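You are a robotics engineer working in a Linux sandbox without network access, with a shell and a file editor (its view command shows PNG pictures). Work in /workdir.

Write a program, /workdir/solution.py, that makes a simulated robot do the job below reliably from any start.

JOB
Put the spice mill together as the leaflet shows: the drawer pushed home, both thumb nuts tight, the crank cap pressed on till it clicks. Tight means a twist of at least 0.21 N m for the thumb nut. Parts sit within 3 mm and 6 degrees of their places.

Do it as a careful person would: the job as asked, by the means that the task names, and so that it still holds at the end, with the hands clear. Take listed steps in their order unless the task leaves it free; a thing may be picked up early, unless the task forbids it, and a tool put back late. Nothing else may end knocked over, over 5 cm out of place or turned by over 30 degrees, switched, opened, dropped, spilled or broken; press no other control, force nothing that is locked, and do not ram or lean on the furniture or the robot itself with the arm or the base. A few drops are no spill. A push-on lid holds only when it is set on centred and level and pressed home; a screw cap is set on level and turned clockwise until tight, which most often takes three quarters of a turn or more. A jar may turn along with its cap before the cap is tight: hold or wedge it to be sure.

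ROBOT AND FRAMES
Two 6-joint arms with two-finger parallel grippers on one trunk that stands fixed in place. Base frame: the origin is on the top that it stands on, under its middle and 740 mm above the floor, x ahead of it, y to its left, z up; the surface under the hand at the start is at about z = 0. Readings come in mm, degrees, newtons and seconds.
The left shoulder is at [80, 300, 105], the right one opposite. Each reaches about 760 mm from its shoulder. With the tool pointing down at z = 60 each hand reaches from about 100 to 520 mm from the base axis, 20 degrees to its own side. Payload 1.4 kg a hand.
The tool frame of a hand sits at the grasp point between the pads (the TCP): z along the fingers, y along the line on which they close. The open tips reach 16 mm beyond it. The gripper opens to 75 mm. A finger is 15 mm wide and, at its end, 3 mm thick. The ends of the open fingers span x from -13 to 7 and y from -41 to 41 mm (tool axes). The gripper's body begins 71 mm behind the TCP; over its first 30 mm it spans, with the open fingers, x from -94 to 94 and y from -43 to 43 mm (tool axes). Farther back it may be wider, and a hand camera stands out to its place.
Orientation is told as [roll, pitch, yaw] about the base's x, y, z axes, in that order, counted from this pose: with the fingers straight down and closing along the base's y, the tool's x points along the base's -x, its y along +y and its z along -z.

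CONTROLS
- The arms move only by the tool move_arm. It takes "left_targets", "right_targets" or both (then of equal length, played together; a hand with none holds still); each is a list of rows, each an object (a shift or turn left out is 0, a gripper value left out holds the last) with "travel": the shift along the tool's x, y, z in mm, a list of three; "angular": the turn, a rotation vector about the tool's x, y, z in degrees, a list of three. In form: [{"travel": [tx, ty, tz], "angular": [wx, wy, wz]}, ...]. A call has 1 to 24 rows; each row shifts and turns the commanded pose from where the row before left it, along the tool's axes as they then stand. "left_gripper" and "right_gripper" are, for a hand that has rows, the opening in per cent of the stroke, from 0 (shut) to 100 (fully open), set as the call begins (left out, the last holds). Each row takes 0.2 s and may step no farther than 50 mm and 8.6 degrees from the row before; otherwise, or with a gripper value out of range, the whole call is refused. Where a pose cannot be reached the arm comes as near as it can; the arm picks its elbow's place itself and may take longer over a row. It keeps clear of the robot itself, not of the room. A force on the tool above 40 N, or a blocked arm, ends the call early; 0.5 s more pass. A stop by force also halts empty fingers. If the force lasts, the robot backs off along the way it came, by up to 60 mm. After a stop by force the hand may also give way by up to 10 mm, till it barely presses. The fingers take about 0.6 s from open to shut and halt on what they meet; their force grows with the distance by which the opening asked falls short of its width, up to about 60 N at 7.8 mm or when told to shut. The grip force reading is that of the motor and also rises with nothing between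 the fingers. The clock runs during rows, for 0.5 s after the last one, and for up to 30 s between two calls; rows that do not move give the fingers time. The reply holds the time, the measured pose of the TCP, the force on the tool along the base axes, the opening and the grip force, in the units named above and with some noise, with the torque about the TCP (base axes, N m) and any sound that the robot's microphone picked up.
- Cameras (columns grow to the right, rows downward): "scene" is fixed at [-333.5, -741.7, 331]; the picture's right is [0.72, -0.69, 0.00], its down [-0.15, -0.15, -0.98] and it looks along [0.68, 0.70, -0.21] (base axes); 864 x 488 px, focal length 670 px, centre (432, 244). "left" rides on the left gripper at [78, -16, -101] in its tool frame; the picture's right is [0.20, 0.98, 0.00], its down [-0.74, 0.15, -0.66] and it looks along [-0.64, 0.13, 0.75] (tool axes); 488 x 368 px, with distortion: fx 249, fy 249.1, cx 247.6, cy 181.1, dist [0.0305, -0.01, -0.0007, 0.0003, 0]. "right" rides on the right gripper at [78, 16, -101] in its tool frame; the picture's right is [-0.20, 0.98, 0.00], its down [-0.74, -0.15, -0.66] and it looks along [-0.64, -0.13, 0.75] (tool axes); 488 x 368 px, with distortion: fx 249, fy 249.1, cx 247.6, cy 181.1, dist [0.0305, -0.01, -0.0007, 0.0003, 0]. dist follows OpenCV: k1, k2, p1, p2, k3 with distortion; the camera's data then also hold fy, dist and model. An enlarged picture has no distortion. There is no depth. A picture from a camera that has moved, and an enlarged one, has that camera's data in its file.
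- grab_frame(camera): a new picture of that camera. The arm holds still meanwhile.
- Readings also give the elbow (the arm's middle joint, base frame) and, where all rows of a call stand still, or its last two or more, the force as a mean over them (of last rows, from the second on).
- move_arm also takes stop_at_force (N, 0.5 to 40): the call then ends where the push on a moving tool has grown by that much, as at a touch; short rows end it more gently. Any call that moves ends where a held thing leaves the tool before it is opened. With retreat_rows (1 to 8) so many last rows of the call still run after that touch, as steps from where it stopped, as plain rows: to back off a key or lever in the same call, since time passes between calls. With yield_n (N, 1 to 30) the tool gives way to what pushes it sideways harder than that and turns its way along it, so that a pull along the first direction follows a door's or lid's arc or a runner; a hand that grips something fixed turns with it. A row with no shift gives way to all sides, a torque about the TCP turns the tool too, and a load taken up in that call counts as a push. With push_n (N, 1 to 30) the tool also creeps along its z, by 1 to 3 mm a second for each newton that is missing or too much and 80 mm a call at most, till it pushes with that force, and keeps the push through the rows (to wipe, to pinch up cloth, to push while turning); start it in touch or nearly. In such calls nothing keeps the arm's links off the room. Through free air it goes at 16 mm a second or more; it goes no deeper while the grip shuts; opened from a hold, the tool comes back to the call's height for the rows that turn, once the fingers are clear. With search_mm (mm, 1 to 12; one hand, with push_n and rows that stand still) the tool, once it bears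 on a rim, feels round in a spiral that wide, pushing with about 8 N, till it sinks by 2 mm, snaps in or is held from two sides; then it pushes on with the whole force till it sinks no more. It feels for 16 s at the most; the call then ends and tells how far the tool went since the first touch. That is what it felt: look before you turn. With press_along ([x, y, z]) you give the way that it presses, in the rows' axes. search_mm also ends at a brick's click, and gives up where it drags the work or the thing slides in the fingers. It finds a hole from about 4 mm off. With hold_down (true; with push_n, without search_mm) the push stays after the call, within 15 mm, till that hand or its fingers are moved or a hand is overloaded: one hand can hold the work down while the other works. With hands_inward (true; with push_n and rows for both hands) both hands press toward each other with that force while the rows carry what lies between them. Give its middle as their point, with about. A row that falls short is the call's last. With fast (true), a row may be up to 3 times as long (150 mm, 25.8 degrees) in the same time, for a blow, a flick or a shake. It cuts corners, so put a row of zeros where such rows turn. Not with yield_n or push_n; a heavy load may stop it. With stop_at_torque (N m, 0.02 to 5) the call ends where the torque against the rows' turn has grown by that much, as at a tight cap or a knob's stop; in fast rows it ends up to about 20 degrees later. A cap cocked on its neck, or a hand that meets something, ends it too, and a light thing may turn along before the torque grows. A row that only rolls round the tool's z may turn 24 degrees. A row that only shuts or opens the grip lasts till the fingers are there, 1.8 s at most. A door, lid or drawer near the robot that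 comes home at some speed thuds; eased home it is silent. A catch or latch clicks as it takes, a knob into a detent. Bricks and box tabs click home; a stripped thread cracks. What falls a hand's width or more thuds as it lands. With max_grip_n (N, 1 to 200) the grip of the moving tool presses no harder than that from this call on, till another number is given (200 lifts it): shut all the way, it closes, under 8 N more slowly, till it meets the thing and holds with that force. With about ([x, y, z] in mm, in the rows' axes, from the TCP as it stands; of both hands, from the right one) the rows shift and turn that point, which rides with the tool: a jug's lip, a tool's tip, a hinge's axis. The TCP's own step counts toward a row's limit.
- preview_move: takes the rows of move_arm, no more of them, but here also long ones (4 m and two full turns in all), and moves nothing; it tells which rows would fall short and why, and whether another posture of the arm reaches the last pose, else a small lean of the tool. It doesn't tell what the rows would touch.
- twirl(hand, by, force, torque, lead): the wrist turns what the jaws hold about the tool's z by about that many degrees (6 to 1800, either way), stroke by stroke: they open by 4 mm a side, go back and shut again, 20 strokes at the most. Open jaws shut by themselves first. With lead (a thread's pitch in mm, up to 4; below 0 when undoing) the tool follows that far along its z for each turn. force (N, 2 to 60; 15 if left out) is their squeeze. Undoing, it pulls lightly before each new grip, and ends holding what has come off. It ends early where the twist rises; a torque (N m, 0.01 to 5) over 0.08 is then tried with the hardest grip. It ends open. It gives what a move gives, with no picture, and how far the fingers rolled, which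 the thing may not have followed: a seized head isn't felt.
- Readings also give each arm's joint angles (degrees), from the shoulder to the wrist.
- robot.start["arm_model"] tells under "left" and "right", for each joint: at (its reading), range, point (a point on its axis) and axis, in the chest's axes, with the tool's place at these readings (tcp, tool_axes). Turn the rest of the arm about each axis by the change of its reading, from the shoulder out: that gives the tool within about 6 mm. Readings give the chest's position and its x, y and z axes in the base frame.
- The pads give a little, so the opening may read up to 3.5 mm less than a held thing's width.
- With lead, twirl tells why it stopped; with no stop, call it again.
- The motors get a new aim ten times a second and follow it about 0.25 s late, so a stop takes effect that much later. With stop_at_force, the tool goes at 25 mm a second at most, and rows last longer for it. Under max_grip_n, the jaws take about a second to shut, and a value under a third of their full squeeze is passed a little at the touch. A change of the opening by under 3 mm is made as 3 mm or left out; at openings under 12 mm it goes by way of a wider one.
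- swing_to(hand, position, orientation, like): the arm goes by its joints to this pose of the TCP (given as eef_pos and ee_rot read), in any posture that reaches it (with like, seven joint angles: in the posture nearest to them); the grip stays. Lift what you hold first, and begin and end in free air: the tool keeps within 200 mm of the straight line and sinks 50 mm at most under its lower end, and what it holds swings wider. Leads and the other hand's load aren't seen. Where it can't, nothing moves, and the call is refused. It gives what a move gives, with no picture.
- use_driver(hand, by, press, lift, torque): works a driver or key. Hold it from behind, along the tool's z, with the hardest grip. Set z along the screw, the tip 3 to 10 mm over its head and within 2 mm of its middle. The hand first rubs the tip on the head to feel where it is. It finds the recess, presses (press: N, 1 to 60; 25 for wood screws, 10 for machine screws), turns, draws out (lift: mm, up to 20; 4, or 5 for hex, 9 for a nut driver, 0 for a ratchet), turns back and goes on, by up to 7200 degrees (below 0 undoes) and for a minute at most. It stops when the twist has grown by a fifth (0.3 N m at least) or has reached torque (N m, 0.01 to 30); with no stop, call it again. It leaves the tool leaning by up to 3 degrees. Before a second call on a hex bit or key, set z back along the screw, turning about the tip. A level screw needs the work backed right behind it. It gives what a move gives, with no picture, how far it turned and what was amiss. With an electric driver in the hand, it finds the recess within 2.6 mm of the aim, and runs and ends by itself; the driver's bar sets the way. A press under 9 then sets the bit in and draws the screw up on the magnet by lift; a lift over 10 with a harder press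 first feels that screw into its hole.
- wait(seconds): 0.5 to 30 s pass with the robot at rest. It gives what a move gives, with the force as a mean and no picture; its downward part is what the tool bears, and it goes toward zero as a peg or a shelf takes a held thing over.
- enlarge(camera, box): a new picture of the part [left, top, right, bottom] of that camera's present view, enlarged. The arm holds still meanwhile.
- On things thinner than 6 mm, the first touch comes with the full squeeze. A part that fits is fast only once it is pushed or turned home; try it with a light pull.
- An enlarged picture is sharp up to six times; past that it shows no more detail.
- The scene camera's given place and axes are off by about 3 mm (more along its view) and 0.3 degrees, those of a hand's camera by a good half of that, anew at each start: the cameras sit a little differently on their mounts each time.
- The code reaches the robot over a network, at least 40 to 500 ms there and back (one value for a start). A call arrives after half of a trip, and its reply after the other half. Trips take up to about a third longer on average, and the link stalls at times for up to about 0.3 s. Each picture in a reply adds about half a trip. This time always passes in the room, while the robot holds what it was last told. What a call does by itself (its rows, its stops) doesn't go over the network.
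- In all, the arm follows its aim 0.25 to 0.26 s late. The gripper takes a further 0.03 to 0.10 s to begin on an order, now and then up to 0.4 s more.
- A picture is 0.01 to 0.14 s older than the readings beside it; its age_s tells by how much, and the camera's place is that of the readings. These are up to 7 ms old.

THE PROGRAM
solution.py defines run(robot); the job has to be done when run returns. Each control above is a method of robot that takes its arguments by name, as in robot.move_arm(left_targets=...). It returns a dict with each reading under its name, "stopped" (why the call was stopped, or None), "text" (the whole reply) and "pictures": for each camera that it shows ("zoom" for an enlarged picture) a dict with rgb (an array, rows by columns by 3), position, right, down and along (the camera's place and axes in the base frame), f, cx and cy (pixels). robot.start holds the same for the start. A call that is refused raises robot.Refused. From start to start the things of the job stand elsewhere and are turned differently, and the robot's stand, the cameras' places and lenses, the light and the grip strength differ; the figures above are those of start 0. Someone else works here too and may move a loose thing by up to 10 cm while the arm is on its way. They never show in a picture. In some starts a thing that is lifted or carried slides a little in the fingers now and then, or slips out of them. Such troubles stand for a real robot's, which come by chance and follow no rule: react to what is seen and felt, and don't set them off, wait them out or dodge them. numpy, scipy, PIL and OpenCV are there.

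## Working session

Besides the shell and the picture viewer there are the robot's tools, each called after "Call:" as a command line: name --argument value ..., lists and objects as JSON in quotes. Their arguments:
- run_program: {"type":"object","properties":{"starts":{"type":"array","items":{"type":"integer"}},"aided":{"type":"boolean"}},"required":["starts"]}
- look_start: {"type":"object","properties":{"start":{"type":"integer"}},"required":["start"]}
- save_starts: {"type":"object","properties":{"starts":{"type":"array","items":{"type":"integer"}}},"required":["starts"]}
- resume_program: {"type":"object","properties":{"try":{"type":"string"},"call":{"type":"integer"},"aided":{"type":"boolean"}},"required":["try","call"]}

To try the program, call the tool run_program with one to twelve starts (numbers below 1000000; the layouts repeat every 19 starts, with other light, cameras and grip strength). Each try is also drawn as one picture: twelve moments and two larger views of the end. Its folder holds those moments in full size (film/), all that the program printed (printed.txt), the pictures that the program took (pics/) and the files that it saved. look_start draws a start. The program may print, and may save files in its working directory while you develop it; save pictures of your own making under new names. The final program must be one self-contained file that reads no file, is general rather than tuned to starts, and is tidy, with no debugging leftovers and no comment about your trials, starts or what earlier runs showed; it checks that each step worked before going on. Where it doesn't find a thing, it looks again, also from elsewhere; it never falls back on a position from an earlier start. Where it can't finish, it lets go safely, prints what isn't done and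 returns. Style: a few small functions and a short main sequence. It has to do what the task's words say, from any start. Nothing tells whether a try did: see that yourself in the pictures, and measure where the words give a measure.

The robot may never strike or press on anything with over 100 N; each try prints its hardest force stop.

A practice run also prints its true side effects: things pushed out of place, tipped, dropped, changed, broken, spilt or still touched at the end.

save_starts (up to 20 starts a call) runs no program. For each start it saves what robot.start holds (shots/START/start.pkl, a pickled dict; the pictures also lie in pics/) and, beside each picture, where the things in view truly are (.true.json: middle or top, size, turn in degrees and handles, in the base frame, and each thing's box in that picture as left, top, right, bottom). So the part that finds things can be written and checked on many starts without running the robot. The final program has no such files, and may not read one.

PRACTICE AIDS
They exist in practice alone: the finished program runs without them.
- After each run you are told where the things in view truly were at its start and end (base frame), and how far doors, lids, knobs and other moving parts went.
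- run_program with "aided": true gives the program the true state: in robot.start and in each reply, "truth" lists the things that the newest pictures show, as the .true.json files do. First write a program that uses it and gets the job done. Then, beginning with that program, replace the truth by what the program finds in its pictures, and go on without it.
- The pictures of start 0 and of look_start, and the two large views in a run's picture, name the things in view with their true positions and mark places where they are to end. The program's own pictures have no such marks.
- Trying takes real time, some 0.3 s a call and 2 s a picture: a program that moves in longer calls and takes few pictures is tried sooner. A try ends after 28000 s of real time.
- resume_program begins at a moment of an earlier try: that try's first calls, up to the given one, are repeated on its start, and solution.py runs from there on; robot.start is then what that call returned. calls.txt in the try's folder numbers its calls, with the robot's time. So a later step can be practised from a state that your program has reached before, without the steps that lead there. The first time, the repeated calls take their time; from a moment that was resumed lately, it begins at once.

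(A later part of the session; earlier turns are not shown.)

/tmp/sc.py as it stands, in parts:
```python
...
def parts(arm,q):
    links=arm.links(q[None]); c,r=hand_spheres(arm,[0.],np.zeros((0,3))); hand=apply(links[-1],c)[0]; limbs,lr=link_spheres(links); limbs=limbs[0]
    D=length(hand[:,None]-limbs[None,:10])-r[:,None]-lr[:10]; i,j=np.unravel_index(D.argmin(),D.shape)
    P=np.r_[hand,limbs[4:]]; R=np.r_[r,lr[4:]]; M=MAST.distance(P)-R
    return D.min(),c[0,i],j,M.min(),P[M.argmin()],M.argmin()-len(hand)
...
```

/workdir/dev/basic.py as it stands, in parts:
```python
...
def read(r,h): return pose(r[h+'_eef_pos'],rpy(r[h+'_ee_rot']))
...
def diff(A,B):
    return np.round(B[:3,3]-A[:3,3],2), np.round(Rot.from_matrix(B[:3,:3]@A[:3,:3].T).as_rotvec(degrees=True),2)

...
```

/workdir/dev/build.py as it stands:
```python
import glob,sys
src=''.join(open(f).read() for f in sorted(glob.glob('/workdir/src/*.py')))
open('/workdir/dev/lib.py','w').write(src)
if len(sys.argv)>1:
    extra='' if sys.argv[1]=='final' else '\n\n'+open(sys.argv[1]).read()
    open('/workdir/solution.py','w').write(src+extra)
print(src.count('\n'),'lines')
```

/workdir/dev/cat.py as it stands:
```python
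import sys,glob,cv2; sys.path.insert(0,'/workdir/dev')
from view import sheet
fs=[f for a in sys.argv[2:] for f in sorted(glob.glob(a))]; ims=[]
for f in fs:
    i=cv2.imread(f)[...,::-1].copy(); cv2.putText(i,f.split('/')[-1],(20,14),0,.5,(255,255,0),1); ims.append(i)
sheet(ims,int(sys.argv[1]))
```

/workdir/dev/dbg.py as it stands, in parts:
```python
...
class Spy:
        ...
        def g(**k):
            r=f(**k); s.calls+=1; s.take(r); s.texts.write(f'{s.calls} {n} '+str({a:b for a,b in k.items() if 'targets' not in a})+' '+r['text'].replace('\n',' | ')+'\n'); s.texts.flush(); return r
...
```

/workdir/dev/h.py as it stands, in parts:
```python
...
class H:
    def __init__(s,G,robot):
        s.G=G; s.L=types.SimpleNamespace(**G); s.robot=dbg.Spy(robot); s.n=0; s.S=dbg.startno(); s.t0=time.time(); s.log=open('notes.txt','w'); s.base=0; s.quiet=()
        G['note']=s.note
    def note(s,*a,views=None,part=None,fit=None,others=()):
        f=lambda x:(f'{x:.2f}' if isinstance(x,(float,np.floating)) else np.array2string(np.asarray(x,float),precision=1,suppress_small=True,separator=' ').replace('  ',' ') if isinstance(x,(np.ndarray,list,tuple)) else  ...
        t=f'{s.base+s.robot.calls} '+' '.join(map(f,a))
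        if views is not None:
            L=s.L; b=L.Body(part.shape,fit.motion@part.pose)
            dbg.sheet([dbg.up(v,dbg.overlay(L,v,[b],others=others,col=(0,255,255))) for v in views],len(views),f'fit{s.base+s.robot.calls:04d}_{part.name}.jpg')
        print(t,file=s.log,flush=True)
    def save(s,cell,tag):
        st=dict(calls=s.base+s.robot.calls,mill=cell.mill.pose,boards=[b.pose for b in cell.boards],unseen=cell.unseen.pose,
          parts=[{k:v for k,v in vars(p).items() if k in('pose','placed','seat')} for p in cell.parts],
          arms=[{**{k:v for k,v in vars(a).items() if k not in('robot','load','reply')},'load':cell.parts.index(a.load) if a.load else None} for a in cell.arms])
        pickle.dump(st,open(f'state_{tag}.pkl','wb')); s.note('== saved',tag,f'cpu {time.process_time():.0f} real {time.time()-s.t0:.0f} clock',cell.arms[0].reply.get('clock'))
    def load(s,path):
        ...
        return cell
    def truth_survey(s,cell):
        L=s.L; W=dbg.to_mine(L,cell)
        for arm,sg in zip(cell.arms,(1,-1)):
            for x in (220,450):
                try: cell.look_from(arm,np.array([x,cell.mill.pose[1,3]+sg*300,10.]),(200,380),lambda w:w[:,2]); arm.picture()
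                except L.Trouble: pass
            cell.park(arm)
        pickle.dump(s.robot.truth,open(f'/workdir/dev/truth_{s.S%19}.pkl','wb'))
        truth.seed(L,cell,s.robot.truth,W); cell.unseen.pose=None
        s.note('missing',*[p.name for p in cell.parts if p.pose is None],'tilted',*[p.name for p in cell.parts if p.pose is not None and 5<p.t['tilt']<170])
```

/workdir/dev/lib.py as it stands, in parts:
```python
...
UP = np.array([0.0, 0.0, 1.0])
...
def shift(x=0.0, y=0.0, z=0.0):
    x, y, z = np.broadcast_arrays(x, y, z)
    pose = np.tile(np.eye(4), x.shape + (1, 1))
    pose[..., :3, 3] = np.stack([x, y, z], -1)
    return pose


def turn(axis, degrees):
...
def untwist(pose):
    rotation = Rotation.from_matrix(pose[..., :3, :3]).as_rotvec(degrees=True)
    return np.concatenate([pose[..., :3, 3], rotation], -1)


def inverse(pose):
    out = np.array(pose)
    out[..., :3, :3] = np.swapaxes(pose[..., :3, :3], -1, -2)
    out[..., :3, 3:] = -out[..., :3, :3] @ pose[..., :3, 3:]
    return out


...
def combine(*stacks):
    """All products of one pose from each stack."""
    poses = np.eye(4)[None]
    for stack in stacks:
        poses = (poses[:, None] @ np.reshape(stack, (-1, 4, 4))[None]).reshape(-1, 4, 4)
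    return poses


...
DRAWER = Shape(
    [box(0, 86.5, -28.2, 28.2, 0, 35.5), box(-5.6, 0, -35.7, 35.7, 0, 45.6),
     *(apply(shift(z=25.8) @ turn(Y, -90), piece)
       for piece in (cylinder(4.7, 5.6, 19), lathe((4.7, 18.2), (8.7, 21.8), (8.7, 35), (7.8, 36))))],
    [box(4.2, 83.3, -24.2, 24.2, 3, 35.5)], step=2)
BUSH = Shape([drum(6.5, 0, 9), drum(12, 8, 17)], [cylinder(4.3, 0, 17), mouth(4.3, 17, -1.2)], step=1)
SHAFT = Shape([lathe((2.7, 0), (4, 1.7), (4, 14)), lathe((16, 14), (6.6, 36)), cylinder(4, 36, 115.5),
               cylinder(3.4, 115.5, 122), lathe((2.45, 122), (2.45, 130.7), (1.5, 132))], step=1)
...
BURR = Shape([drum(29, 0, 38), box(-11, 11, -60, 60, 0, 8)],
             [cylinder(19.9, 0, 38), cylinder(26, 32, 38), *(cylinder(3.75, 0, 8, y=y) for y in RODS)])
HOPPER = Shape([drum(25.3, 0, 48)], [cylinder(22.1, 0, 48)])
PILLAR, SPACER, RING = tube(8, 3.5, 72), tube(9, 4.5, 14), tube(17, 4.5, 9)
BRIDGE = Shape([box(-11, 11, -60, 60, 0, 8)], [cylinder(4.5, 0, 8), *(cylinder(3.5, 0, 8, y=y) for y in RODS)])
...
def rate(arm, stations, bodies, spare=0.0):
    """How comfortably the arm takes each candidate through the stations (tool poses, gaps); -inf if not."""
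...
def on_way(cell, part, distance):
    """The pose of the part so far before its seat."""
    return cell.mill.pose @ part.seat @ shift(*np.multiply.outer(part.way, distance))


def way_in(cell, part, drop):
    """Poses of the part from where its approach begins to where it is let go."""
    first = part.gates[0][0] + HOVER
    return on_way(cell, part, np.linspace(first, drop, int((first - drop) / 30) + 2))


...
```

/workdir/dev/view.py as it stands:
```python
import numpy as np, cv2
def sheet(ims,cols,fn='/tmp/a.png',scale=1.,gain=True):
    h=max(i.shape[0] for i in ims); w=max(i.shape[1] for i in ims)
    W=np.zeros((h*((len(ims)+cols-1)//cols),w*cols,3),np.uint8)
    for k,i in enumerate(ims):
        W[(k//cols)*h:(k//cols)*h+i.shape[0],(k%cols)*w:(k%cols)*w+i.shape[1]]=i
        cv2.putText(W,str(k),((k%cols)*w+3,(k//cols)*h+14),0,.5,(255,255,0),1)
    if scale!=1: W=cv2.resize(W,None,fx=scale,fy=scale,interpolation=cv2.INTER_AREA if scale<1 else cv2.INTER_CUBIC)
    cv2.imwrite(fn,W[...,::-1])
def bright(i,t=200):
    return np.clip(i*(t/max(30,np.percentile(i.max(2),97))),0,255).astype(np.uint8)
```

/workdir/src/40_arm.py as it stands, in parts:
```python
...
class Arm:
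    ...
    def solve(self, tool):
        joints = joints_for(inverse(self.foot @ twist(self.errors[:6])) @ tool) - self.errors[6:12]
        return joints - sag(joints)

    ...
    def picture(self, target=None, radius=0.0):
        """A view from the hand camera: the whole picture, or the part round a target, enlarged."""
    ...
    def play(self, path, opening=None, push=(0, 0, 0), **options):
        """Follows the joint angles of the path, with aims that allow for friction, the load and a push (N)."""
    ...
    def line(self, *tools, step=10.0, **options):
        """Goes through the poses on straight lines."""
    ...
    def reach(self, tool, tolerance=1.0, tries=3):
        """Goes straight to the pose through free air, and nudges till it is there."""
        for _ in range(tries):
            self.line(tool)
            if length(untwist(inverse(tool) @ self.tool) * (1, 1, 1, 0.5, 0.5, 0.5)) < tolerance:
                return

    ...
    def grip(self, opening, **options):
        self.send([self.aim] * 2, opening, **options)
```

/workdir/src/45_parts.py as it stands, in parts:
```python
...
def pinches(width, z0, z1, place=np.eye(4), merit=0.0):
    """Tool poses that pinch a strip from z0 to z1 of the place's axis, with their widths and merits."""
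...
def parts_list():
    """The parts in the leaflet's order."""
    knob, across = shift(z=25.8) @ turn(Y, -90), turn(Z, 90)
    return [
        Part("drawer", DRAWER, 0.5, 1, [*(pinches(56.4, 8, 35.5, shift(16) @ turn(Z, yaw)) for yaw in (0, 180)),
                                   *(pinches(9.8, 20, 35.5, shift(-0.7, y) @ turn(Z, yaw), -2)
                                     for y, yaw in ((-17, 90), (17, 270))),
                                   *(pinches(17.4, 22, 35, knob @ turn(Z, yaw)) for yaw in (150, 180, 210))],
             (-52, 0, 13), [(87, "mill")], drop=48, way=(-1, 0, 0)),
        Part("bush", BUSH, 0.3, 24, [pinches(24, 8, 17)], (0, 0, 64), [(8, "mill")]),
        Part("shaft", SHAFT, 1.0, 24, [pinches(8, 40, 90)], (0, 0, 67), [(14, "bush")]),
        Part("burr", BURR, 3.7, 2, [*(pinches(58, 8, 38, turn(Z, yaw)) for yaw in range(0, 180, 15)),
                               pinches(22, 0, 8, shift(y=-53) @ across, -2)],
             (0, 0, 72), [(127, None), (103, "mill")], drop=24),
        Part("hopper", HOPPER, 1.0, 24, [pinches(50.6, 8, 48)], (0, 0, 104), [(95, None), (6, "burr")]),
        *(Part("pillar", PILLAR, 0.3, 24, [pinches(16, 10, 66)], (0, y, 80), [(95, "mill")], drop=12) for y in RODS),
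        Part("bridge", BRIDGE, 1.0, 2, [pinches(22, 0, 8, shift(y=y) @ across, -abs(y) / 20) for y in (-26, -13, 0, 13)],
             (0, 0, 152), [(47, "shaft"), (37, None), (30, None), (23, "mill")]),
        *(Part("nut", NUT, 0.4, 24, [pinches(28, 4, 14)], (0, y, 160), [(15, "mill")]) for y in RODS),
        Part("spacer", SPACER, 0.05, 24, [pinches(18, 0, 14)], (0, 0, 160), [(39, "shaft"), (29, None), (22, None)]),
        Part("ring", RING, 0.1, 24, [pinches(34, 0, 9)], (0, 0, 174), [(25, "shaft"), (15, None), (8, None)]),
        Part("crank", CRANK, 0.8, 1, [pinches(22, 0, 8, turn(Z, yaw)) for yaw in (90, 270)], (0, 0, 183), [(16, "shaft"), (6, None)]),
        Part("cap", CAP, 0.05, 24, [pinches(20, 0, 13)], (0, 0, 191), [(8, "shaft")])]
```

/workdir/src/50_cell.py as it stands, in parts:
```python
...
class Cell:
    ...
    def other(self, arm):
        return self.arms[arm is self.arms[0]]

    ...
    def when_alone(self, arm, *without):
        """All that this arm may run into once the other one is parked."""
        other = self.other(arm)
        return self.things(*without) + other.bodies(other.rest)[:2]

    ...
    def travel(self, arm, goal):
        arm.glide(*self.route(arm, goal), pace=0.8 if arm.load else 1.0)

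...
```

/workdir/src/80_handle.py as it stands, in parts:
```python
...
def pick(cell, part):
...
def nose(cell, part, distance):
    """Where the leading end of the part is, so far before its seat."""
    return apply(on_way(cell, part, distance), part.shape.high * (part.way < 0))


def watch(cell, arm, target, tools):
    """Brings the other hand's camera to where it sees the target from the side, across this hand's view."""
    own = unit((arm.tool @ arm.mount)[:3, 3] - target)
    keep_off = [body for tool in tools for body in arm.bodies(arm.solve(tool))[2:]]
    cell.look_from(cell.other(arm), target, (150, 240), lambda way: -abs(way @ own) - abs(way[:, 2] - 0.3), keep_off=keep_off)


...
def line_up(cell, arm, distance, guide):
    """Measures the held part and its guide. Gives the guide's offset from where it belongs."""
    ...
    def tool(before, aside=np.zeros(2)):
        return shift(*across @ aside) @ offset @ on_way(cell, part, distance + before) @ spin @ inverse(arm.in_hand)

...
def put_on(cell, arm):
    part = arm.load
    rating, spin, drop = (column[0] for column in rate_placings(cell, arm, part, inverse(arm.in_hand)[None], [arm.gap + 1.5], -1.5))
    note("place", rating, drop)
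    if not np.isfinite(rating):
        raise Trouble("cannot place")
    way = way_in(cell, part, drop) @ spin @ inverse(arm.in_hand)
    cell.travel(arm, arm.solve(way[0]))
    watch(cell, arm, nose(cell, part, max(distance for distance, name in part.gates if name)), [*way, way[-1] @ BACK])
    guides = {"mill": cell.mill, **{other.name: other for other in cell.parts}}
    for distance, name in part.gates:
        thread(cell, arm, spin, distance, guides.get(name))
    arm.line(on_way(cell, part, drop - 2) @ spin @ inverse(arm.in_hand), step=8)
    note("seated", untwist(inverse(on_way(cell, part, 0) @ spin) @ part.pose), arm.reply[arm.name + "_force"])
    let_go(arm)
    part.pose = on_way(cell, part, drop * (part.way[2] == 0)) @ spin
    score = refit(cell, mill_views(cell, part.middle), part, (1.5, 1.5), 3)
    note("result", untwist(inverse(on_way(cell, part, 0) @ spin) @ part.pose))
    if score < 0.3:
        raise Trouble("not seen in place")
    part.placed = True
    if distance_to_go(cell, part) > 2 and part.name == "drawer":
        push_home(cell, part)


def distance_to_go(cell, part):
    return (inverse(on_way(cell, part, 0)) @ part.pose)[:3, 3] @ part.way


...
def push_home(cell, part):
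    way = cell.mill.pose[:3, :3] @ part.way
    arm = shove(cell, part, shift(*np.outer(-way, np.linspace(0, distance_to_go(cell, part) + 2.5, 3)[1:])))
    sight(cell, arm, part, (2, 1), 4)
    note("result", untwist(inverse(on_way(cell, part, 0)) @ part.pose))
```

Call:
run_program --starts '[4,3]' --aided true

```text
start 4: the program ran to its end; ended at 316 s after 175 calls; force stops 0; side effects: mill ring is still touched; picture: runs/022_start4/film.png
truly, at the start (base frame, mm): spice drawer middle [243.0, 359.0, 35.0], turned -159.0 degrees; brass bush middle [209.0, 224.0, 9.0], turned -64.0 degrees; burr shaft middle [499.0, 265.0, 78.0], turned -157.0 degrees; ring burr middle [480.0, 366.0, 31.0], turned -146.0 degrees; copper hopper middle [493.0, 197.0, 36.0], turned 156.0 degrees; black pillar middle [473.0, -310.0, 48.0], turned -90.0 degrees; black pillar middle [473.0, -370.0, 48.0], turned -90.0 degrees; bridge bar middle [273.0, -260.0, 24.0], turned -90.0 degrees; white spacer middle [326.0, -274.0, 19.0], turned 159.0 degrees; red grind ring middle [196.0, -417.0, 5.0], turned -156.0 degrees; mill crank middle [408.0, -250.0, 41.0], turned -90.0 degrees; thumb nut middle [495.0, -419.0, 13.0], turned -170.0 degrees; thumb nut middle [427.0, -325.0, 19.0], turned -168.0 degrees; red crank cap middle [341.0, -172.0, 21.0], turned -168.0 degrees; cream burr board middle [372.0, 311.0, 14.0], turned -92.0 degrees; cream parts board middle [373.0, -290.0, 13.0], turned -90.0 degrees
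truly, at the end (base frame, mm): spice drawer middle [358.0, 10.0, 35.0], turned -91.0 degrees; brass bush middle [386.0, 9.0, 75.0], turned -89.0 degrees; burr shaft middle [372.0, -1.0, 134.0], turned -164.0 degrees; ring burr middle [388.0, 10.0, 186.0], turned 91.0 degrees; copper hopper middle [493.0, 197.0, 36.0], turned 156.0 degrees; black pillar middle [473.0, -310.0, 48.0], turned -90.0 degrees; black pillar middle [473.0, -370.0, 48.0], turned -90.0 degrees; bridge bar middle [273.0, -260.0, 24.0], turned -90.0 degrees; white spacer middle [326.0, -274.0, 19.0], turned 159.0 degrees; red grind ring middle [196.0, -417.0, 5.0], turned -156.0 degrees; mill crank middle [408.0, -250.0, 41.0], turned -90.0 degrees; thumb nut middle [495.0, -419.0, 13.0], turned -170.0 degrees; thumb nut middle [427.0, -325.0, 19.0], turned -168.0 degrees; red crank cap middle [341.0, -172.0, 21.0], turned -168.0 degrees; mill body middle [371.0, 10.0, 87.0], turned -90.0 degrees; mill leaflet middle [646.0, 0.0, 133.0], turned -90.0 degrees

start 3: the program ran to its end; ended at 576 s after 296 calls; force stops 0; side effects: none; picture: runs/022_start3/film.png
truly, at the start (base frame, mm): spice drawer middle [311.0, 249.0, 35.0], turned -173.0 degrees; brass bush middle [244.0, 164.0, 21.0], turned 32.0 degrees; burr shaft middle [504.0, 207.0, 78.0], turned 145.0 degrees; ring burr middle [454.0, 339.0, 31.0], turned 116.0 degrees; copper hopper middle [358.0, 142.0, 36.0], turned 109.0 degrees; black pillar middle [465.0, -374.0, 48.0], turned -90.0 degrees; black pillar middle [465.0, -434.0, 48.0], turned -90.0 degrees; bridge bar middle [265.0, -325.0, 24.0], turned -90.0 degrees; white spacer middle [365.0, -446.0, 19.0], turned 159.0 degrees; red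 grind ring middle [216.0, -303.0, 15.0], turned -52.0 degrees; mill crank middle [400.0, -314.0, 41.0], turned -90.0 degrees; thumb nut middle [479.0, -247.0, 19.0], turned 161.0 degrees; thumb nut middle [447.0, -298.0, 19.0], turned -18.0 degrees; red crank cap middle [308.0, -456.0, 21.0], turned 112.0 degrees; cream burr board middle [368.0, 251.0, 14.0], turned -87.0 degrees; cream parts board middle [365.0, -355.0, 13.0], turned -90.0 degrees
truly, at the end (base frame, mm): spice drawer middle [360.0, -40.0, 35.0], turned -92.0 degrees; burr shaft middle [388.0, -40.0, 133.0], turned 134.0 degrees; ring burr middle [388.0, -40.0, 91.0], turned 89.0 degrees; copper hopper middle [388.0, -41.0, 128.0], turned 59.0 degrees; black pillar middle [389.0, 9.0, 116.0], turned -91.0 degrees; black pillar middle [387.0, -88.0, 116.0], turned -1.0 degrees; bridge bar middle [388.0, -40.0, 157.0], turned -92.0 degrees; white spacer middle [365.0, -446.0, 19.0], turned 159.0 degrees; mill crank middle [400.0, -314.0, 41.0], turned -90.0 degrees; thumb nut middle [478.0, -247.0, 19.0], turned 161.0 degrees; thumb nut middle [447.0, -298.0, 19.0], turned -18.0 degrees; red crank cap middle [308.0, -456.0, 21.0], turned 112.0 degrees; mill body middle [371.0, -40.0, 87.0], turned -91.0 degrees; mill leaflet middle [634.0, -60.0, 133.0], turned -91.0 degrees; cream burr board middle [368.0, 251.0, 14.0], turned -87.0 degrees; cream parts board middle [365.0, -355.0, 13.0], turned -90.0 degrees
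```

```bash
cd /workdir; for s in 4 3; do grep -v -E ' (anchor|slid|mill) ' runs/022_start$s/notes.txt | sed -E 's/ fit ([a-z]+) ([0-9.]+) .*/ fit \1 \2/' | awk '{printf "%s | ", $0} /saved|TROUBLE/{print ""}'; echo; done
```

```text
53 missing tilted nut | 53 == saved 0 cpu 12 real 103 clock 97.60 | 
53 pick drawer left 16.32 [ 0.1 -0.2 -1. ] -0.21 | 56 fit drawer 0.57 | 58 fit drawer 0.54 | 60 at grasp [-0.1 0.9 -0.1 0.1 0.1 0.1] [-23.  -0.  43.1] | 61 gripped 16.60 17.40 47.30 [-0.3 0.6 0.6 0.2 -0.  0.1] | 63 fit drawer 0.64 | 63 weight drawer 1.20 [ 0.3 0. -0.4 0.2 -0. -0.1] | 63 place 4.59 24 | 70 fit drawer 0.47 | 70 miss [-4.9 1.6 -0.6] [0. 0.] [ 0.8 -0.5 -0.5] | 73 lined [-2.6 -0.3 -0.3] | 74 hop 0 87 [ 3.7 -0.5 -0.8] [-0.7 0.6 -1.4] | 75 seated [-24.1  0.8 -0.8  0.3  0.3 -0.4] [-0.5 1. -1.1] | 79 fit drawer 0.50 | 79 result [-26.7  0.7 -0.5 -0.1 -0.2 -0.3] | 79 shove drawer left 14.46 [ 0.8 -0.3 -0.5] | 83 fit drawer 0.70 | 85 fit drawer 0.68 | 89 at grasp [ 0.6 1.1 -0.4 -0.1 0.1 0.1] [-1.2 12.9 42.2] | 90 gripped 16.80 17.40 53.00 [ 1.4 0.4 -0.6 0.  0.2 0.2] | 91 shoved [-1.4 -0.7 -1.1 -0.2 -0.6 -0.4] [-0.7 1.9 -1. ] | 94 fit drawer 0.70 | 94 result [-2.4 -1.2 -0.1 -0.2 -0.3 -0.6] | 94 == saved 1 cpu 17 real 182 clock 175.60 | 
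94 pick bush left 14.80 [ 0.6 0.3 -0.7] -0.67 | 97 fit bush 0.59 | 99 fit bush 0.62 | 100 at grasp [-0.8 -0.1 0.5 -0.  0.1 0. ] [13.2 0. 24.5] | 101 gripped 22.80 24.00 49.70 [ 0.1 -0.6 0.3 -0.1 0.2 0.4] | 103 fit bush 0.60 | 103 weight bush 0.39 [-0.3 0.3 -0.3 -0.1 -0.  0.1] | 103 place 4.92 0 | 109 fit bush 0.61 | 109 miss [ 0.9 -0.4 7.9] [0. 0.] [ 0. -0.1 -0.2] | 112 lined [ 0.4 -0.2 3.5] | 113 hop 0 8 [-0.4 -0.3 -3.9] [ 1.3 -0.3 -0.1] | 114 seated [ 0.1 0.1 -0.1 -0.1 -0.2 0.2] [-0.6 1.5 2.2] | 118 fit bush 0.61 | 118 result [ 0.3 -0.6 0. -0.3 0.1 -0. ] | 118 == saved 2 cpu 20 real 227 clock 209.30 | 
118 pick shaft left 20.22 [ 0.8 -0.1 -0.6] -0.81 | 123 fit shaft 0.51 | 125 fit shaft 0.53 | 129 at grasp [ 0.2 -0.1 0.2 -0.1 0.1 0. ] [41.3 -0. 37.2] | 130 gripped 7.00 8.00 55.10 [ 0.1 -0.  0.1 -0.1 0.1 0.3] | 132 fit shaft 0.54 | 132 weight shaft 1.03 [ 0.3 -0.1 -0.4 0.1 -0.1 -0.1] | 132 place 7.05 0 | 137 fit shaft 0.48 | 137 fit bush 0.62 | 137 miss [0.8 0.1 7.4] [-0.4 -0.3] [-0.4 -0.3 -0.2] | 138 lined [ 0. -0.7 3.3] | 139 hop 0 14 [-1. -2.1 -3.6] [ 0.2 1. -0.1] | 140 seated [ 0.1 1.3 -0.6 -0.2 -0.1 -0.1] [ 0. -0.1 0.2] | 144 fit shaft 0.54 | 144 result [ 0.4 0.6 0.1 0. -0.2 0.2] | 144 == saved 3 cpu 24 real 276 clock 252.00 | 
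144 pick burr left 12.54 [ 0.6 0.4 -0.7] -0.74 | 148 fit burr 0.58 | 150 fit burr 0.61 | 154 at grasp [ 1. -0.5 -0.9 -0.2 0.1 0.4] [-27.3  0.  56.9] | 155 gripped 21.60 22.00 52.70 [ 1. -0.4 -1. -0.1 0.1 0.3] | 157 fit burr 0.36 | 157 weight burr 3.55 [ 0.4 0.  0.3 -0. -0.3 -0.1] | 157 place 6.48 0 | 161 hop 0 127 [ 0.3 -3.2 1.8] [ 1.3 -0.3 -2.7] | 162 hop 1 127 [-0.7 -4.2 -1.1] [ 3.6 -0.5 -1.8] | 163 hop 2 127 [ 0.4 -5.2 1.7] [ 2.7 -1.1 -0.4] | 164 hop 3 127 [ 1.2 -3.3 -0.1] [ 2.7 -1.7 -1.6] | 165 hop 4 127 [-0.5 -4.  0.5] [ 1.5 -0.3 -1.5] | 166 hop 5 127 [ 1.6 -3.4 2.1] [ 2.2 -1.7 0. ] | 167 hop 6 127 [ 0.3 -2.7 0.2] [ 2.5 0.5 -1.8] | 168 hop 7 127 [ 0.2 -4.5 3.3] [ 3.7 -0.4 -0.5] | 169 hop 8 127 [ 2.8 -3.9 0.8] [ 3.2 -0.8 -1.2] | 170 hop 9 127 [ 0.6 -2.8 0.8] [ 3.4 -1. -0.9] | 171 hop 10 127 [ 1.5 -5.3 4. ] [ 3.6 0.2 -1.5] | 172 hop 11 127 [ 2.1 -2.8 0.9] [ 2.5 -0.4 -2. ] | 173 hop 12 127 [ 0.7 -4.5 1.3] [ 2.9 0.1 -1.6] | 174 hop 13 127 [ 3.5 -4.  5. ] [ 1.1 0.1 -2.1] | 175 hop 14 127 [-0.2 -2.3 1.5] [ 2.4 -0.7 -2.4] | 175 TROUBLE the burr does not go on | 

56 missing tilted ring | 56 == saved 0 cpu 14 real 117 clock 121.20 | 
56 pick drawer left 19.50 [ 0. -0.5 -0.9] -0.50 | 59 fit drawer 0.64 | 61 fit drawer 0.57 | 65 at grasp [ 0.9 -0.2 0.1 -0.1 0. -0.1] [-16.  -0.  43.6] | 66 gripped 16.80 17.40 48.00 [ 0.7 -0.3 0.2 -0.  0. -0.2] | 68 fit drawer 0.65 | 68 weight drawer 0.51 [-0.2 0.1 -0.5 -0.2 -0.  0. ] | 68 place 7.15 0 | 76 fit drawer 0.55 | 76 miss [-6.8 1.6 0.4] [0. 0.] [ 0.2 -0.3 0.6] | 78 lined [-3.6 -0.2 0.2] | 79 hop 0 87 [4. 1. 0.1] [-1.6 2.1 -1.5] | 80 seated [-0.7 0.9 -0.5 0.5 0. -0.1] [-1.5 2.1 -0.3] | 84 fit drawer 0.48 | 84 result [-1.8 -1.1 0.9 -0.2 -0.4 1.3] | 84 == saved 1 cpu 18 real 187 clock 188.80 | 
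84 pick bush left 15.96 [ 0.2 -0.7 -0.7] -0.74 | 89 fit bush 0.62 | 91 fit bush 0.60 | 94 at grasp [-0.8 0.1 -0.3 -0.1 -0.2 0. ] [13.4 0. 22.2] | 95 gripped 22.00 24.00 46.60 [-0.8 0.2 -0.5 -0.2 -0.2 -0.1] | 97 fit bush 0.60 | 97 weight bush 0.45 [-0.2 -0.1 -0. -0.2 0.1 0.2] | 97 place 5.71 0 | 104 fit bush 0.49 | 104 miss [-1.2 -1.9 7.4] [0. 0.] [-0.2 -0. -1.8] | 108 lined [-1.2 -1.  2.9] | 109 hop 0 8 [-0.2 -0.8 -1.8] [ 0.5 -0.5 0.6] | 110 hop 1 8 [-0.1 -0.5 -3.4] [ 0.5 -0.9 0.1] | 111 seated [-0.4 0.2 -0.3 -0.2 0.3 -0. ] [-1.  1.2 0.4] | 115 fit bush 0.64 | 115 result [-0.3 0.6 0.  0. -0.1 0.1] | 115 == saved 2 cpu 27 real 265 clock 251.00 | 
115 pick shaft left 19.69 [ 0.8 -0.1 -0.6] -0.81 | 120 fit shaft 0.51 | 122 fit shaft 0.51 | 124 at grasp [-0.2 0.8 -0.1 -0.1 0. -0.1] [41.3 0. 37.2] | 125 gripped 7.00 8.00 54.80 [-0.1 0.2 -0.1 -0.3 0. -0. ] | 127 fit shaft 0.55 | 127 weight shaft 1.34 [-0.1 0.1 -0.4 -0.3 0.  0. ] | 127 place 6.75 0 | 133 fit shaft 0.52 | 133 fit bush 0.63 | 133 miss [-0.6 1.6 7.5] [-0.5 -0.4] [-0.3 -0. -0.3] | 137 lined [-0.2 0.8 1.7] | 138 hop 0 14 [ 0.8 0. -2.7] [ 0.2 -0.6 0.9] | 139 seated [-0.7 0.6 0.5 -0.1 0.1 -0. ] [-0.1 0.3 0.6] | 143 fit shaft 0.58 | 143 result [-0.7 1.2 0.1 0.2 0.3 0.1] | 143 == saved 3 cpu 31 real 326 clock 302.10 | 
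143 pick burr left 14.63 [ 0.7 -0.5 -0.6] -0.81 | 149 fit burr 0.61 | 151 fit burr 0.61 | 152 at grasp [ 0.4 -0.6 0.7 0.1 0.1 0. ] [22.9 0. 23.8] | 153 gripped 57.40 58.00 53.20 [ 0.3 -0.3 0.5 0.1 0.  0. ] | 155 fit burr 0.66 | 155 weight burr 3.62 [ 0.2 0.2 -0.4 0.1 0. -0. ] | 155 place 0.06 24 | 158 hop 0 127 [-1.1 -3.1 -3.3] [ 1.2 -2. -1.7] | 161 fit burr 0.52 | 161 miss [-1.9 -2.4 8.8] [0. 0.] [-0.5 0.  0.2] | 165 lined [-0.6 -1.3 3.6] | 166 hop 0 103 [ 0. -2.5 -0.4] [ 0.8 -1.6 0.5] | 167 hop 1 103 [-0.7 -2.6 -0.9] [ 1. -0.1 0.3] | 168 hop 2 103 [ 0.8 -1.9 0.6] [ 0.7 -0.5 -1.7] | 169 hop 3 103 [-0.6 -2. -2.9] [ 1.6 -0.9 -1.1] | 170 seated [-6.1 9.7 87.9 7.1 4.6 -0.5] [-7.8 12.5 12.4] | 174 fit burr 0.41 | 174 result [ 1.  0.6 0.5 0.1 -0.2 1.7] | 174 == saved 4 cpu 35 real 401 clock 360.50 | 
174 pick hopper left 20.41 [ 0.7 -0.4 -0.7] -0.74 | 178 fit hopper 0.68 | 180 fit hopper 0.68 | 184 at grasp [ 2.3 -0.1 0.1 -0.  0.2 -0. ] [28.2 -0. 33.1] | 185 gripped 49.60 50.60 51.00 [ 1.8 0.1 0.1 -0.  0.2 0. ] | 187 fit hopper 0.71 | 187 weight hopper 1.39 [-0.  0. -0.1 -0.3 0.1 0. ] | 187 place 6.69 0 | 190 hop 0 95 [-1.1 -0.9 -7.2] [ 2.7 -2.1 0.6] | 193 fit hopper 0.48 | 193 fit burr 0.49 | 193 miss [-0.6 -1.7 5. ] [-0.9 -0.4] [0.2 1.5 1.2] | 196 lined [0.2 0.4 1.7] | 197 hop 0 6 [-0.2 0.4 -4.6] [ 0.4 -0.7 -0.1] | 198 seated [-0.9 0.3 -0.  0. -0. -0.1] [-0.1 -0.3 1.6] | 202 fit hopper 0.43 | 202 result [-0.3 1.1 0.5 0.4 0. -1.4] | 202 == saved 5 cpu 41 real 464 clock 409.00 | 
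202 pick pillar right 19.60 [ 0.9 -0.3 -0.4] -0.91 | 206 fit pillar 0.67 | 208 fit pillar 0.00 | 212 at grasp [ 2.6 -0.4 -0.6 -0.  0.4 -0. ] [51.8 -0. 29.4] | 213 gripped 14.50 16.00 47.20 [ 2.6 -0.9 -0.7 0.  0.4 -0. ] | 215 fit pillar 0.64 | 215 weight pillar 0.05 [-0.2 0.1 -0.7 0.5 0.  0. ] | 215 place 6.03 0 | 221 fit pillar 0.70 | 221 miss [0.8 1. 3.1] [0. 0.] [-0.8 -0.1 -0.1] | 224 lined [-0.1 0.8 1.2] | 225 hop 0 95 [ 1.3 -0.4 -3.3] [0.5 2.2 0.6] | 226 seated [ 0.2 -0.2 -0.9 0.3 0.2 0.1] [-1.3 0.3 2. ] | 230 fit pillar 0.65 | 230 result [ 0.5 0.3 0.3 0.1 -0.3 -0.1] | 230 == saved 6 cpu 44 real 531 clock 447.00 | 
230 pick pillar right 20.69 [ 0.8 -0.2 -0.6] -0.81 | 236 fit pillar 0.69 | 238 fit pillar 0.70 | 242 at grasp [ 1.1 -0.8 -0.1 0.2 0.2 0.1] [27.3 0. 27. ] | 243 gripped 14.50 16.00 52.10 [ 1. -1. -0.1 0.1 0.1 0. ] | 245 fit pillar 0.70 | 245 weight pillar 0.16 [ 0.1 0. -0.6 0.3 0.2 0. ] | 245 place 7.38 0 | 250 fit pillar 0.58 | 250 miss [1.9 1.1 7. ] [0. 0.] [ 0.3 0.5 -0. ] | 254 lined [ 0.4 -1.1 1.7] | 255 hop 0 95 [ 1.1 -1.3 -5.1] [1.1 0.6 1.8] | 256 seated [-0.6 -0.5 -0.4 0.  0.3 0.1] [-1.7 -2.1 3.2] | 260 fit pillar 0.54 | 260 result [-0.1 0.3 2.2 0.1 0.  1.3] | 260 == saved 7 cpu 49 real 620 clock 502.10 | 
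260 pick bridge left 10.91 [-0. -0.8 -0.6] -0.81 | 264 fit bridge 0.65 | 266 fit bridge 0.49 | 269 at grasp [-0.2 0. -0.2 0. -0.1 -0. ] [-7.7 0. 36.9] | 270 gripped 21.20 22.00 52.40 [-0.2 -0.2 -0.2 0. -0.1 -0. ] | 272 fit bridge 0.47 | 272 weight bridge 1.48 [ 0. -0.7 -1.1 -0.  0. -0.1] | 272 place 5.47 0 | 277 fit bridge 0.32 | 277 fit shaft 0.40 | 277 miss [1.9 1. 0.9] [-1.9 -0.4] [0.9 2.4 1.1] | 281 lined [-0.1 1.2 -2. ] | 282 hop 0 47 [-0.6 0.2 -9.9] [ 1.5 -0.1 -0.7] | 283 hop 0 37 [ -1.8 -1.8 -10.7] [ 1.1 0. -0.1] | 286 fit bridge 0.35 | 286 miss [-0.3 0.1 1.8] [0. 0.] [ 0.7 1.3 -0.9] | 287 lined [-0.2 0.4 0.3] | 288 hop 0 23 [-0.7 -1.9 -0.9] [ 2.3 -0.2 2.2] | 289 hop 1 23 [-0.6 -1.6 -1.4] [ 2.1 -0.1 2.1] | 290 hop 2 23 [ 1. -0.3 -1.4] [2.3 1.3 2.1] | 291 hop 3 23 [-0.4 -1.2 -3.8] [ 3.8 0.3 -0.6] | 292 seated [ 0.1 -0.9 8.8 -0.6 -0.6 0.2] [1.8 1.3 5.9] | 296 fit bridge 0.35 | 296 result [-1.4 -0.2 0.4 -0.3 -0. -1.6] | 296 == saved 8 cpu 53 real 736 clock 575.50 | 
```

```bash
cd /workdir; python3 dev/cat.py 2 'runs/022_start4/fit0150*' 'runs/022_start4/fit0157*' ; cp /tmp/a.png /tmp/b.png;  python3 dev/cat.py 1 'runs/022_start3/fit0161*' 'runs/022_start3/fit0174*' 'runs/022_start3/fit0277_b*' 'runs/022_start3/fit0296*'; python3 -c "
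import cv2,numpy as np
a=cv2.imread('/tmp/a.png');b=cv2.imread('/tmp/b.png');print(a.shape,b.shape); cv2.imwrite('/tmp/a.png',np.vstack([b[:,:a.shape[1]],a]))"; sed -n '170p;292p' runs/022_start3/texts.txt | cut -c1-420
```

```text
(1488, 976, 3) (372, 976, 3)
170 move_arm {} clock: 357.4 | left_eef_pos: [396.4, -36.9, 179.0] | left_ee_rot: [-7.5, -59.0, -52.9] | left_force: [-7.8, 12.5, 12.4] | left_ft_torque: [-0.18, 0.22, -0.04] | left_finger_gap: 57.4 | left_finger_force: 52.8 | left_joint angles: [39.1, 6.6, 0.0, 103.1, 13.1, 70.8, -7.5] | left_elbow: [99.1, 268.1, 366.9] | right_eef_pos: [358.2, -122.1, 202.2] | right_ee_rot: [64.1, -14.1, -13.3] | right_force: [-0.2
292 move_arm {} clock: 572.4 | left_eef_pos: [391.9, 1.8, 168.3] | left_ee_rot: [-3.5, -53.5, -88.0] | left_force: [1.8, 1.3, 5.9] | left_ft_torque: [0.22, -0.01, 0.21] | left_finger_gap: 21.2 | left_finger_force: 51.8 | left_joint angles: [29.4, 17.0, 0.0, 84.9, 46.4, 44.3, -46.7] | left_elbow: [145.0, 252.1, 358.1] | right_eef_pos: [286.9, -72.2, 273.6] | right_ee_rot: [66.1, -36.2, -35.4] | right_force: [-0.6, 0.0
```

View /tmp/a.png

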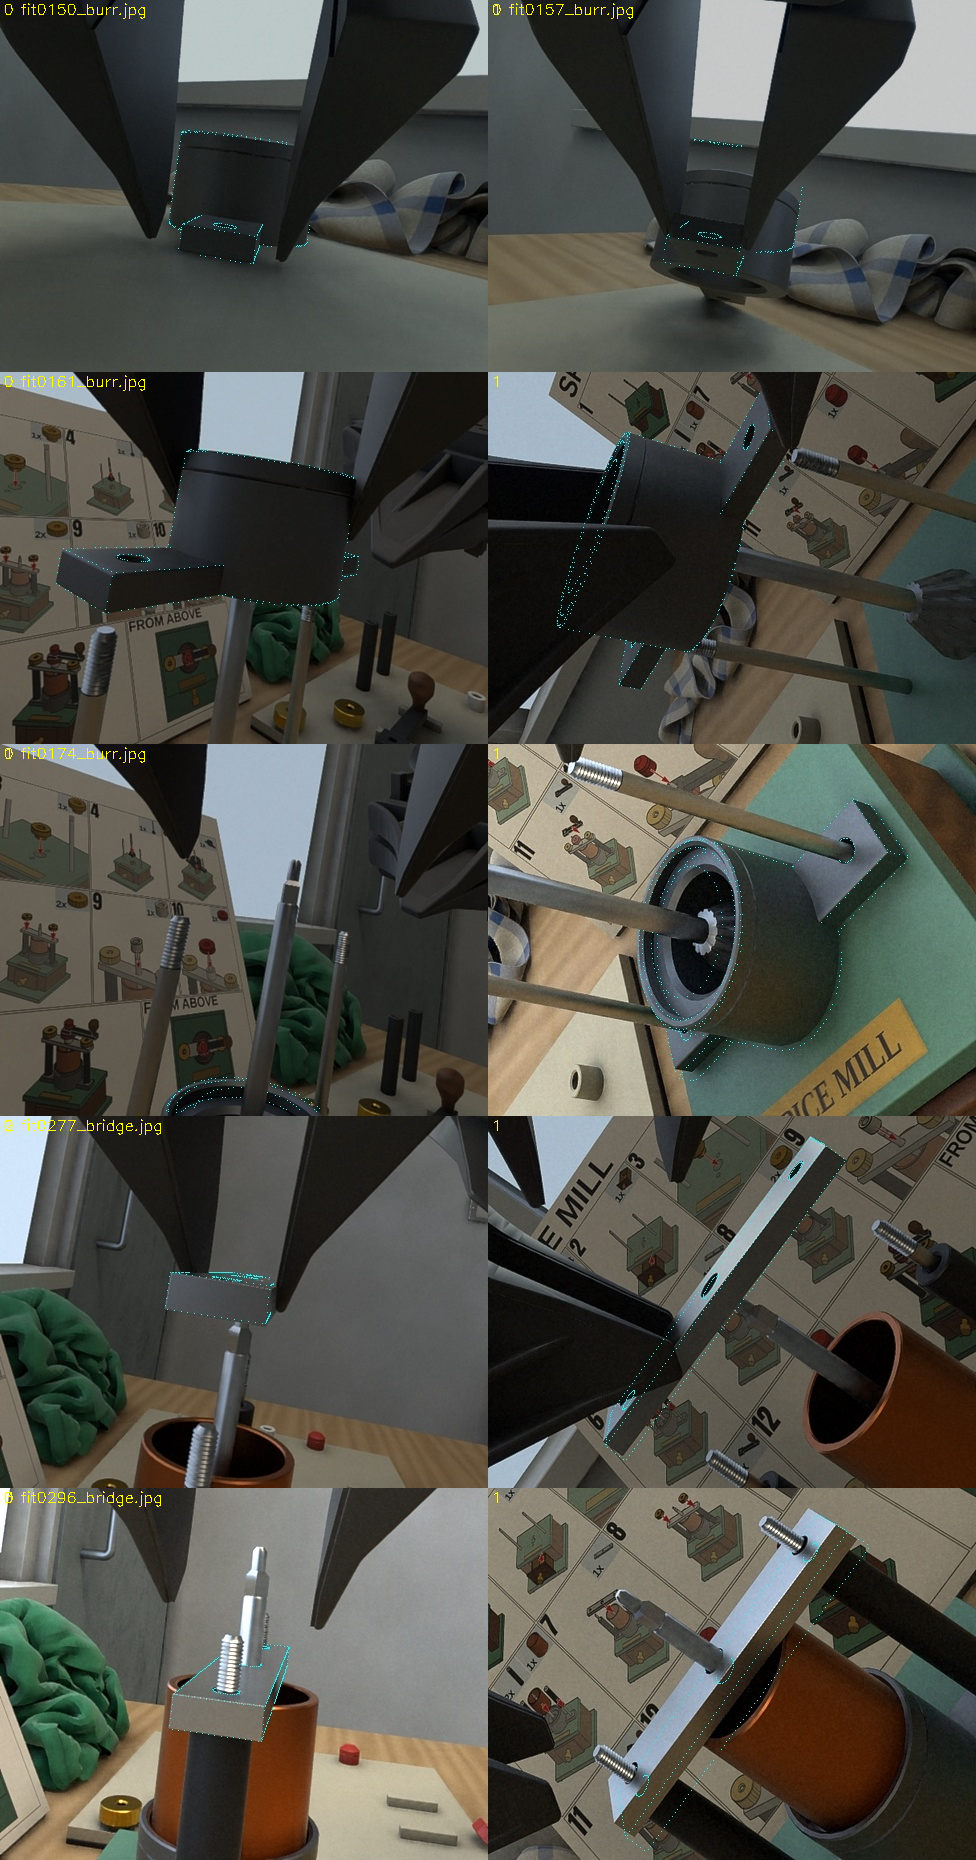

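```bash
cd /workdir; python3 - <<'E'
p='/workdir/src/45_parts.py'; s=open(p).read()
s=s.replace('''[*(pinches(58, 8, 38, turn(Z, yaw)) for yaw in range(0, 180, 15)),
                               pinches(22, 0, 8, shift(y=-53) @ across, -2)],''','''[pinches(58, 8, 38, turn(Z, yaw)) for yaw in range(0, 180, 15)],''')
for n,w in dict(DRAWER=0.7,BUSH=0.35,SHAFT=1.1,BURR=3.5,HOPPER=1.3,PILLAR=0.15,BRIDGE=1.4).items():
    import re
    s=re.sub(f'", {n}, [0-9.]+, ',f'", {n}, {w}, ',s)
open(p,'w').write(s)
p='/workdir/src/80_handle.py'; s=open(p).read()
s=s.replace("arm.line(on_way(cell, part, drop - 2) @ spin @ inverse(arm.in_hand), step=8)","arm.line(on_way(cell, part, drop) @ spin @ inverse(arm.in_hand), step=6, push=-0.8 * part.way)")
s=s.replace('''    part.placed = True
    if distance_to_go(cell, part) > 2 and part.name == "drawer":
        push_home(cell, part)
''','''    if distance_to_go(cell, part) > 2 and part.name == "drawer":
        push_home(cell, part)
    part.placed, part.pose = True, on_way(cell, part, 0)
''')
open(p,'w').write(s)
p='/workdir/dev/h.py'; s=open(p).read()
s=s.replace("        G['note']=s.note\n","""        G['note']=s.note; A=G['Arm']; play=A.play; jl=open('joints.txt','w')
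        def logged(a,path,*x,**k):
            d=np.sign(np.diff([a.joints,*path],axis=0)[-1].round(1)); play(a,path,*x,**k)
            print(s.base+s.robot.calls,a.name[0],a.load and a.load.name,''.join('-0+'[int(v)+1] for v in d),(a.goal-a.joints).round(2),a.reply[a.name+'_force'],a.reply[a.name+'_ft_torque'],file=jl,flush=True)
        A.play=logged
""")
s=s.replace("    def truth_survey","""    def true(s,name):
        return [(np.round(t['centre'],1).tolist(),t['yaw'],t['tilt']) for t in s.robot.truth if name in t['name']]
    def truth_survey""")
open(p,'w').write(s)
E
cat > dev/t8.py <<'E'
def run(robot):
    import sys,traceback; sys.path.insert(0,'/workdir/dev')
    import h
    H=h.H(globals(),robot); cell=H.load('/workdir/runs/022_start3/state_8.pkl')
    for p in cell.parts:
        if p.placed: p.pose=on_way(cell,p,0)
    part=cell.parts[8]; arm=pick(cell,part); g=inverse(arm.in_hand)
    def sweep(pose,grasps):
        tools=combine(pose,part.spins,grasps); w=np.full(len(tools),28.)
        r=rate(arm,[(tools,w),(tools,w+10),(shift(z=10)@tools,w)],cell.when_alone(arm,part)).reshape(24,-1)
        return r
    r=sweep(on_way(cell,part,8),g[None])[:,0]; note('sweep',r)
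    ok=np.isfinite(r); runs=[next(n for n in range(25) if not ok[(k-n)%24]) for k in range(24)]
    k=int(np.argmax(runs)); span=min(runs[k]-1,8)*15; spin=part.spins[k]; note('k',k,span)
    way=way_in(cell,part,0)@spin@g
    cell.travel(arm,arm.solve(way[0])); watch(cell,arm,nose(cell,part,15),[*way,*(on_way(cell,part,8)@turn(Z,-np.arange(0,span+1,15))@spin@g)])
    arm.line(on_way(cell,part,21)@spin@g); line_up(cell,arm,15,cell.mill)
    T=lambda z,a=0:on_way(cell,part,z)@turn(Z,-a)@spin@inverse(arm.in_hand)
    rel=lambda:untwist(inverse(on_way(cell,part,0)@spin)@arm.tool@arm.in_hand)
    def tell(tag):
        cell.other(arm).picture(nose(cell,part,12),30); note(tag,rel(),arm.reply[arm.name+'_force'],arm.reply[arm.name+'_ft_torque'][2]*100,str(H.true('nut')),arm.gap,arm.reply[arm.name+'_finger_force'])
    arm.reach(T(17.5),0.8,4); tell('hover')
    for z in (12,9,6,3):
        arm.line(T(z),step=2.5,push=-0.8*UP*(z<12)); tell(f'down{z}')
        if rel()[2]>z+3.5: break
    for k in range(8):
        z=rel()[2]
        arm.line(*[T(z,a) for a in range(0,span+1,15)],step=18,push=-1.5*UP,max_grip_n=15); tell('turned')
        z=rel()[2]; arm.load=None
        arm.play([arm.joints]*2,38); arm.line(*[T(z,a) for a in range(span,-1,-15)],step=18); tell('back')
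        arm.load=part; arm.grip(0,max_grip_n=15); arm.grip(0); tell('shut')
    H.save(cell,'x')
E
python3 dev/build.py dev/t8.py
```

```text
1173 lines
```

Call:
resume_program --try "022_start3" --call 296 --aided true

```text
start 3: the program ran to its end; ended at 715 s after 92 calls; force stops 0; side effects: mill nut is still touched; picture: runs/023_start3/film.png
truly, at the start (base frame, mm): spice drawer middle [311.0, 249.0, 35.0], turned -173.0 degrees; brass bush middle [244.0, 164.0, 21.0], turned 32.0 degrees; burr shaft middle [504.0, 207.0, 78.0], turned 145.0 degrees; ring burr middle [454.0, 339.0, 31.0], turned 116.0 degrees; copper hopper middle [358.0, 142.0, 36.0], turned 109.0 degrees; black pillar middle [465.0, -374.0, 48.0], turned -90.0 degrees; black pillar middle [465.0, -434.0, 48.0], turned -90.0 degrees; bridge bar middle [265.0, -325.0, 24.0], turned -90.0 degrees; white spacer middle [365.0, -446.0, 19.0], turned 159.0 degrees; red grind ring middle [216.0, -303.0, 15.0], turned -52.0 degrees; mill crank middle [400.0, -314.0, 41.0], turned -90.0 degrees; thumb nut middle [479.0, -247.0, 19.0], turned 161.0 degrees; thumb nut middle [447.0, -298.0, 19.0], turned -18.0 degrees; red crank cap middle [308.0, -456.0, 21.0], turned 112.0 degrees; cream burr board middle [368.0, 251.0, 14.0], turned -87.0 degrees; cream parts board middle [365.0, -355.0, 13.0], turned -90.0 degrees
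truly, at the end (base frame, mm): spice drawer middle [360.0, -39.0, 35.0], turned -92.0 degrees; burr shaft middle [387.0, -40.0, 133.0], turned 134.0 degrees; ring burr middle [388.0, -40.0, 91.0], turned 89.0 degrees; copper hopper middle [388.0, -41.0, 128.0], turned 59.0 degrees; black pillar middle [389.0, 9.0, 116.0], turned -91.0 degrees; black pillar middle [387.0, -88.0, 116.0], turned -1.0 degrees; bridge bar middle [388.0, -40.0, 157.0], turned -92.0 degrees; white spacer middle [365.0, -446.0, 19.0], turned 159.0 degrees; mill crank middle [400.0, -314.0, 41.0], turned -90.0 degrees; thumb nut middle [388.0, 8.0, 172.0], turned -161.0 degrees; thumb nut middle [447.0, -298.0, 19.0], turned -18.0 degrees; red crank cap middle [308.0, -456.0, 21.0], turned 112.0 degrees; mill body middle [371.0, -40.0, 87.0], turned -91.0 degrees; cream burr board middle [368.0, 251.0, 14.0], turned -87.0 degrees; mill leaflet middle [634.0, -60.0, 133.0], turned -91.0 degrees; cream parts board middle [365.0, -355.0, 13.0], turned -90.0 degrees
```

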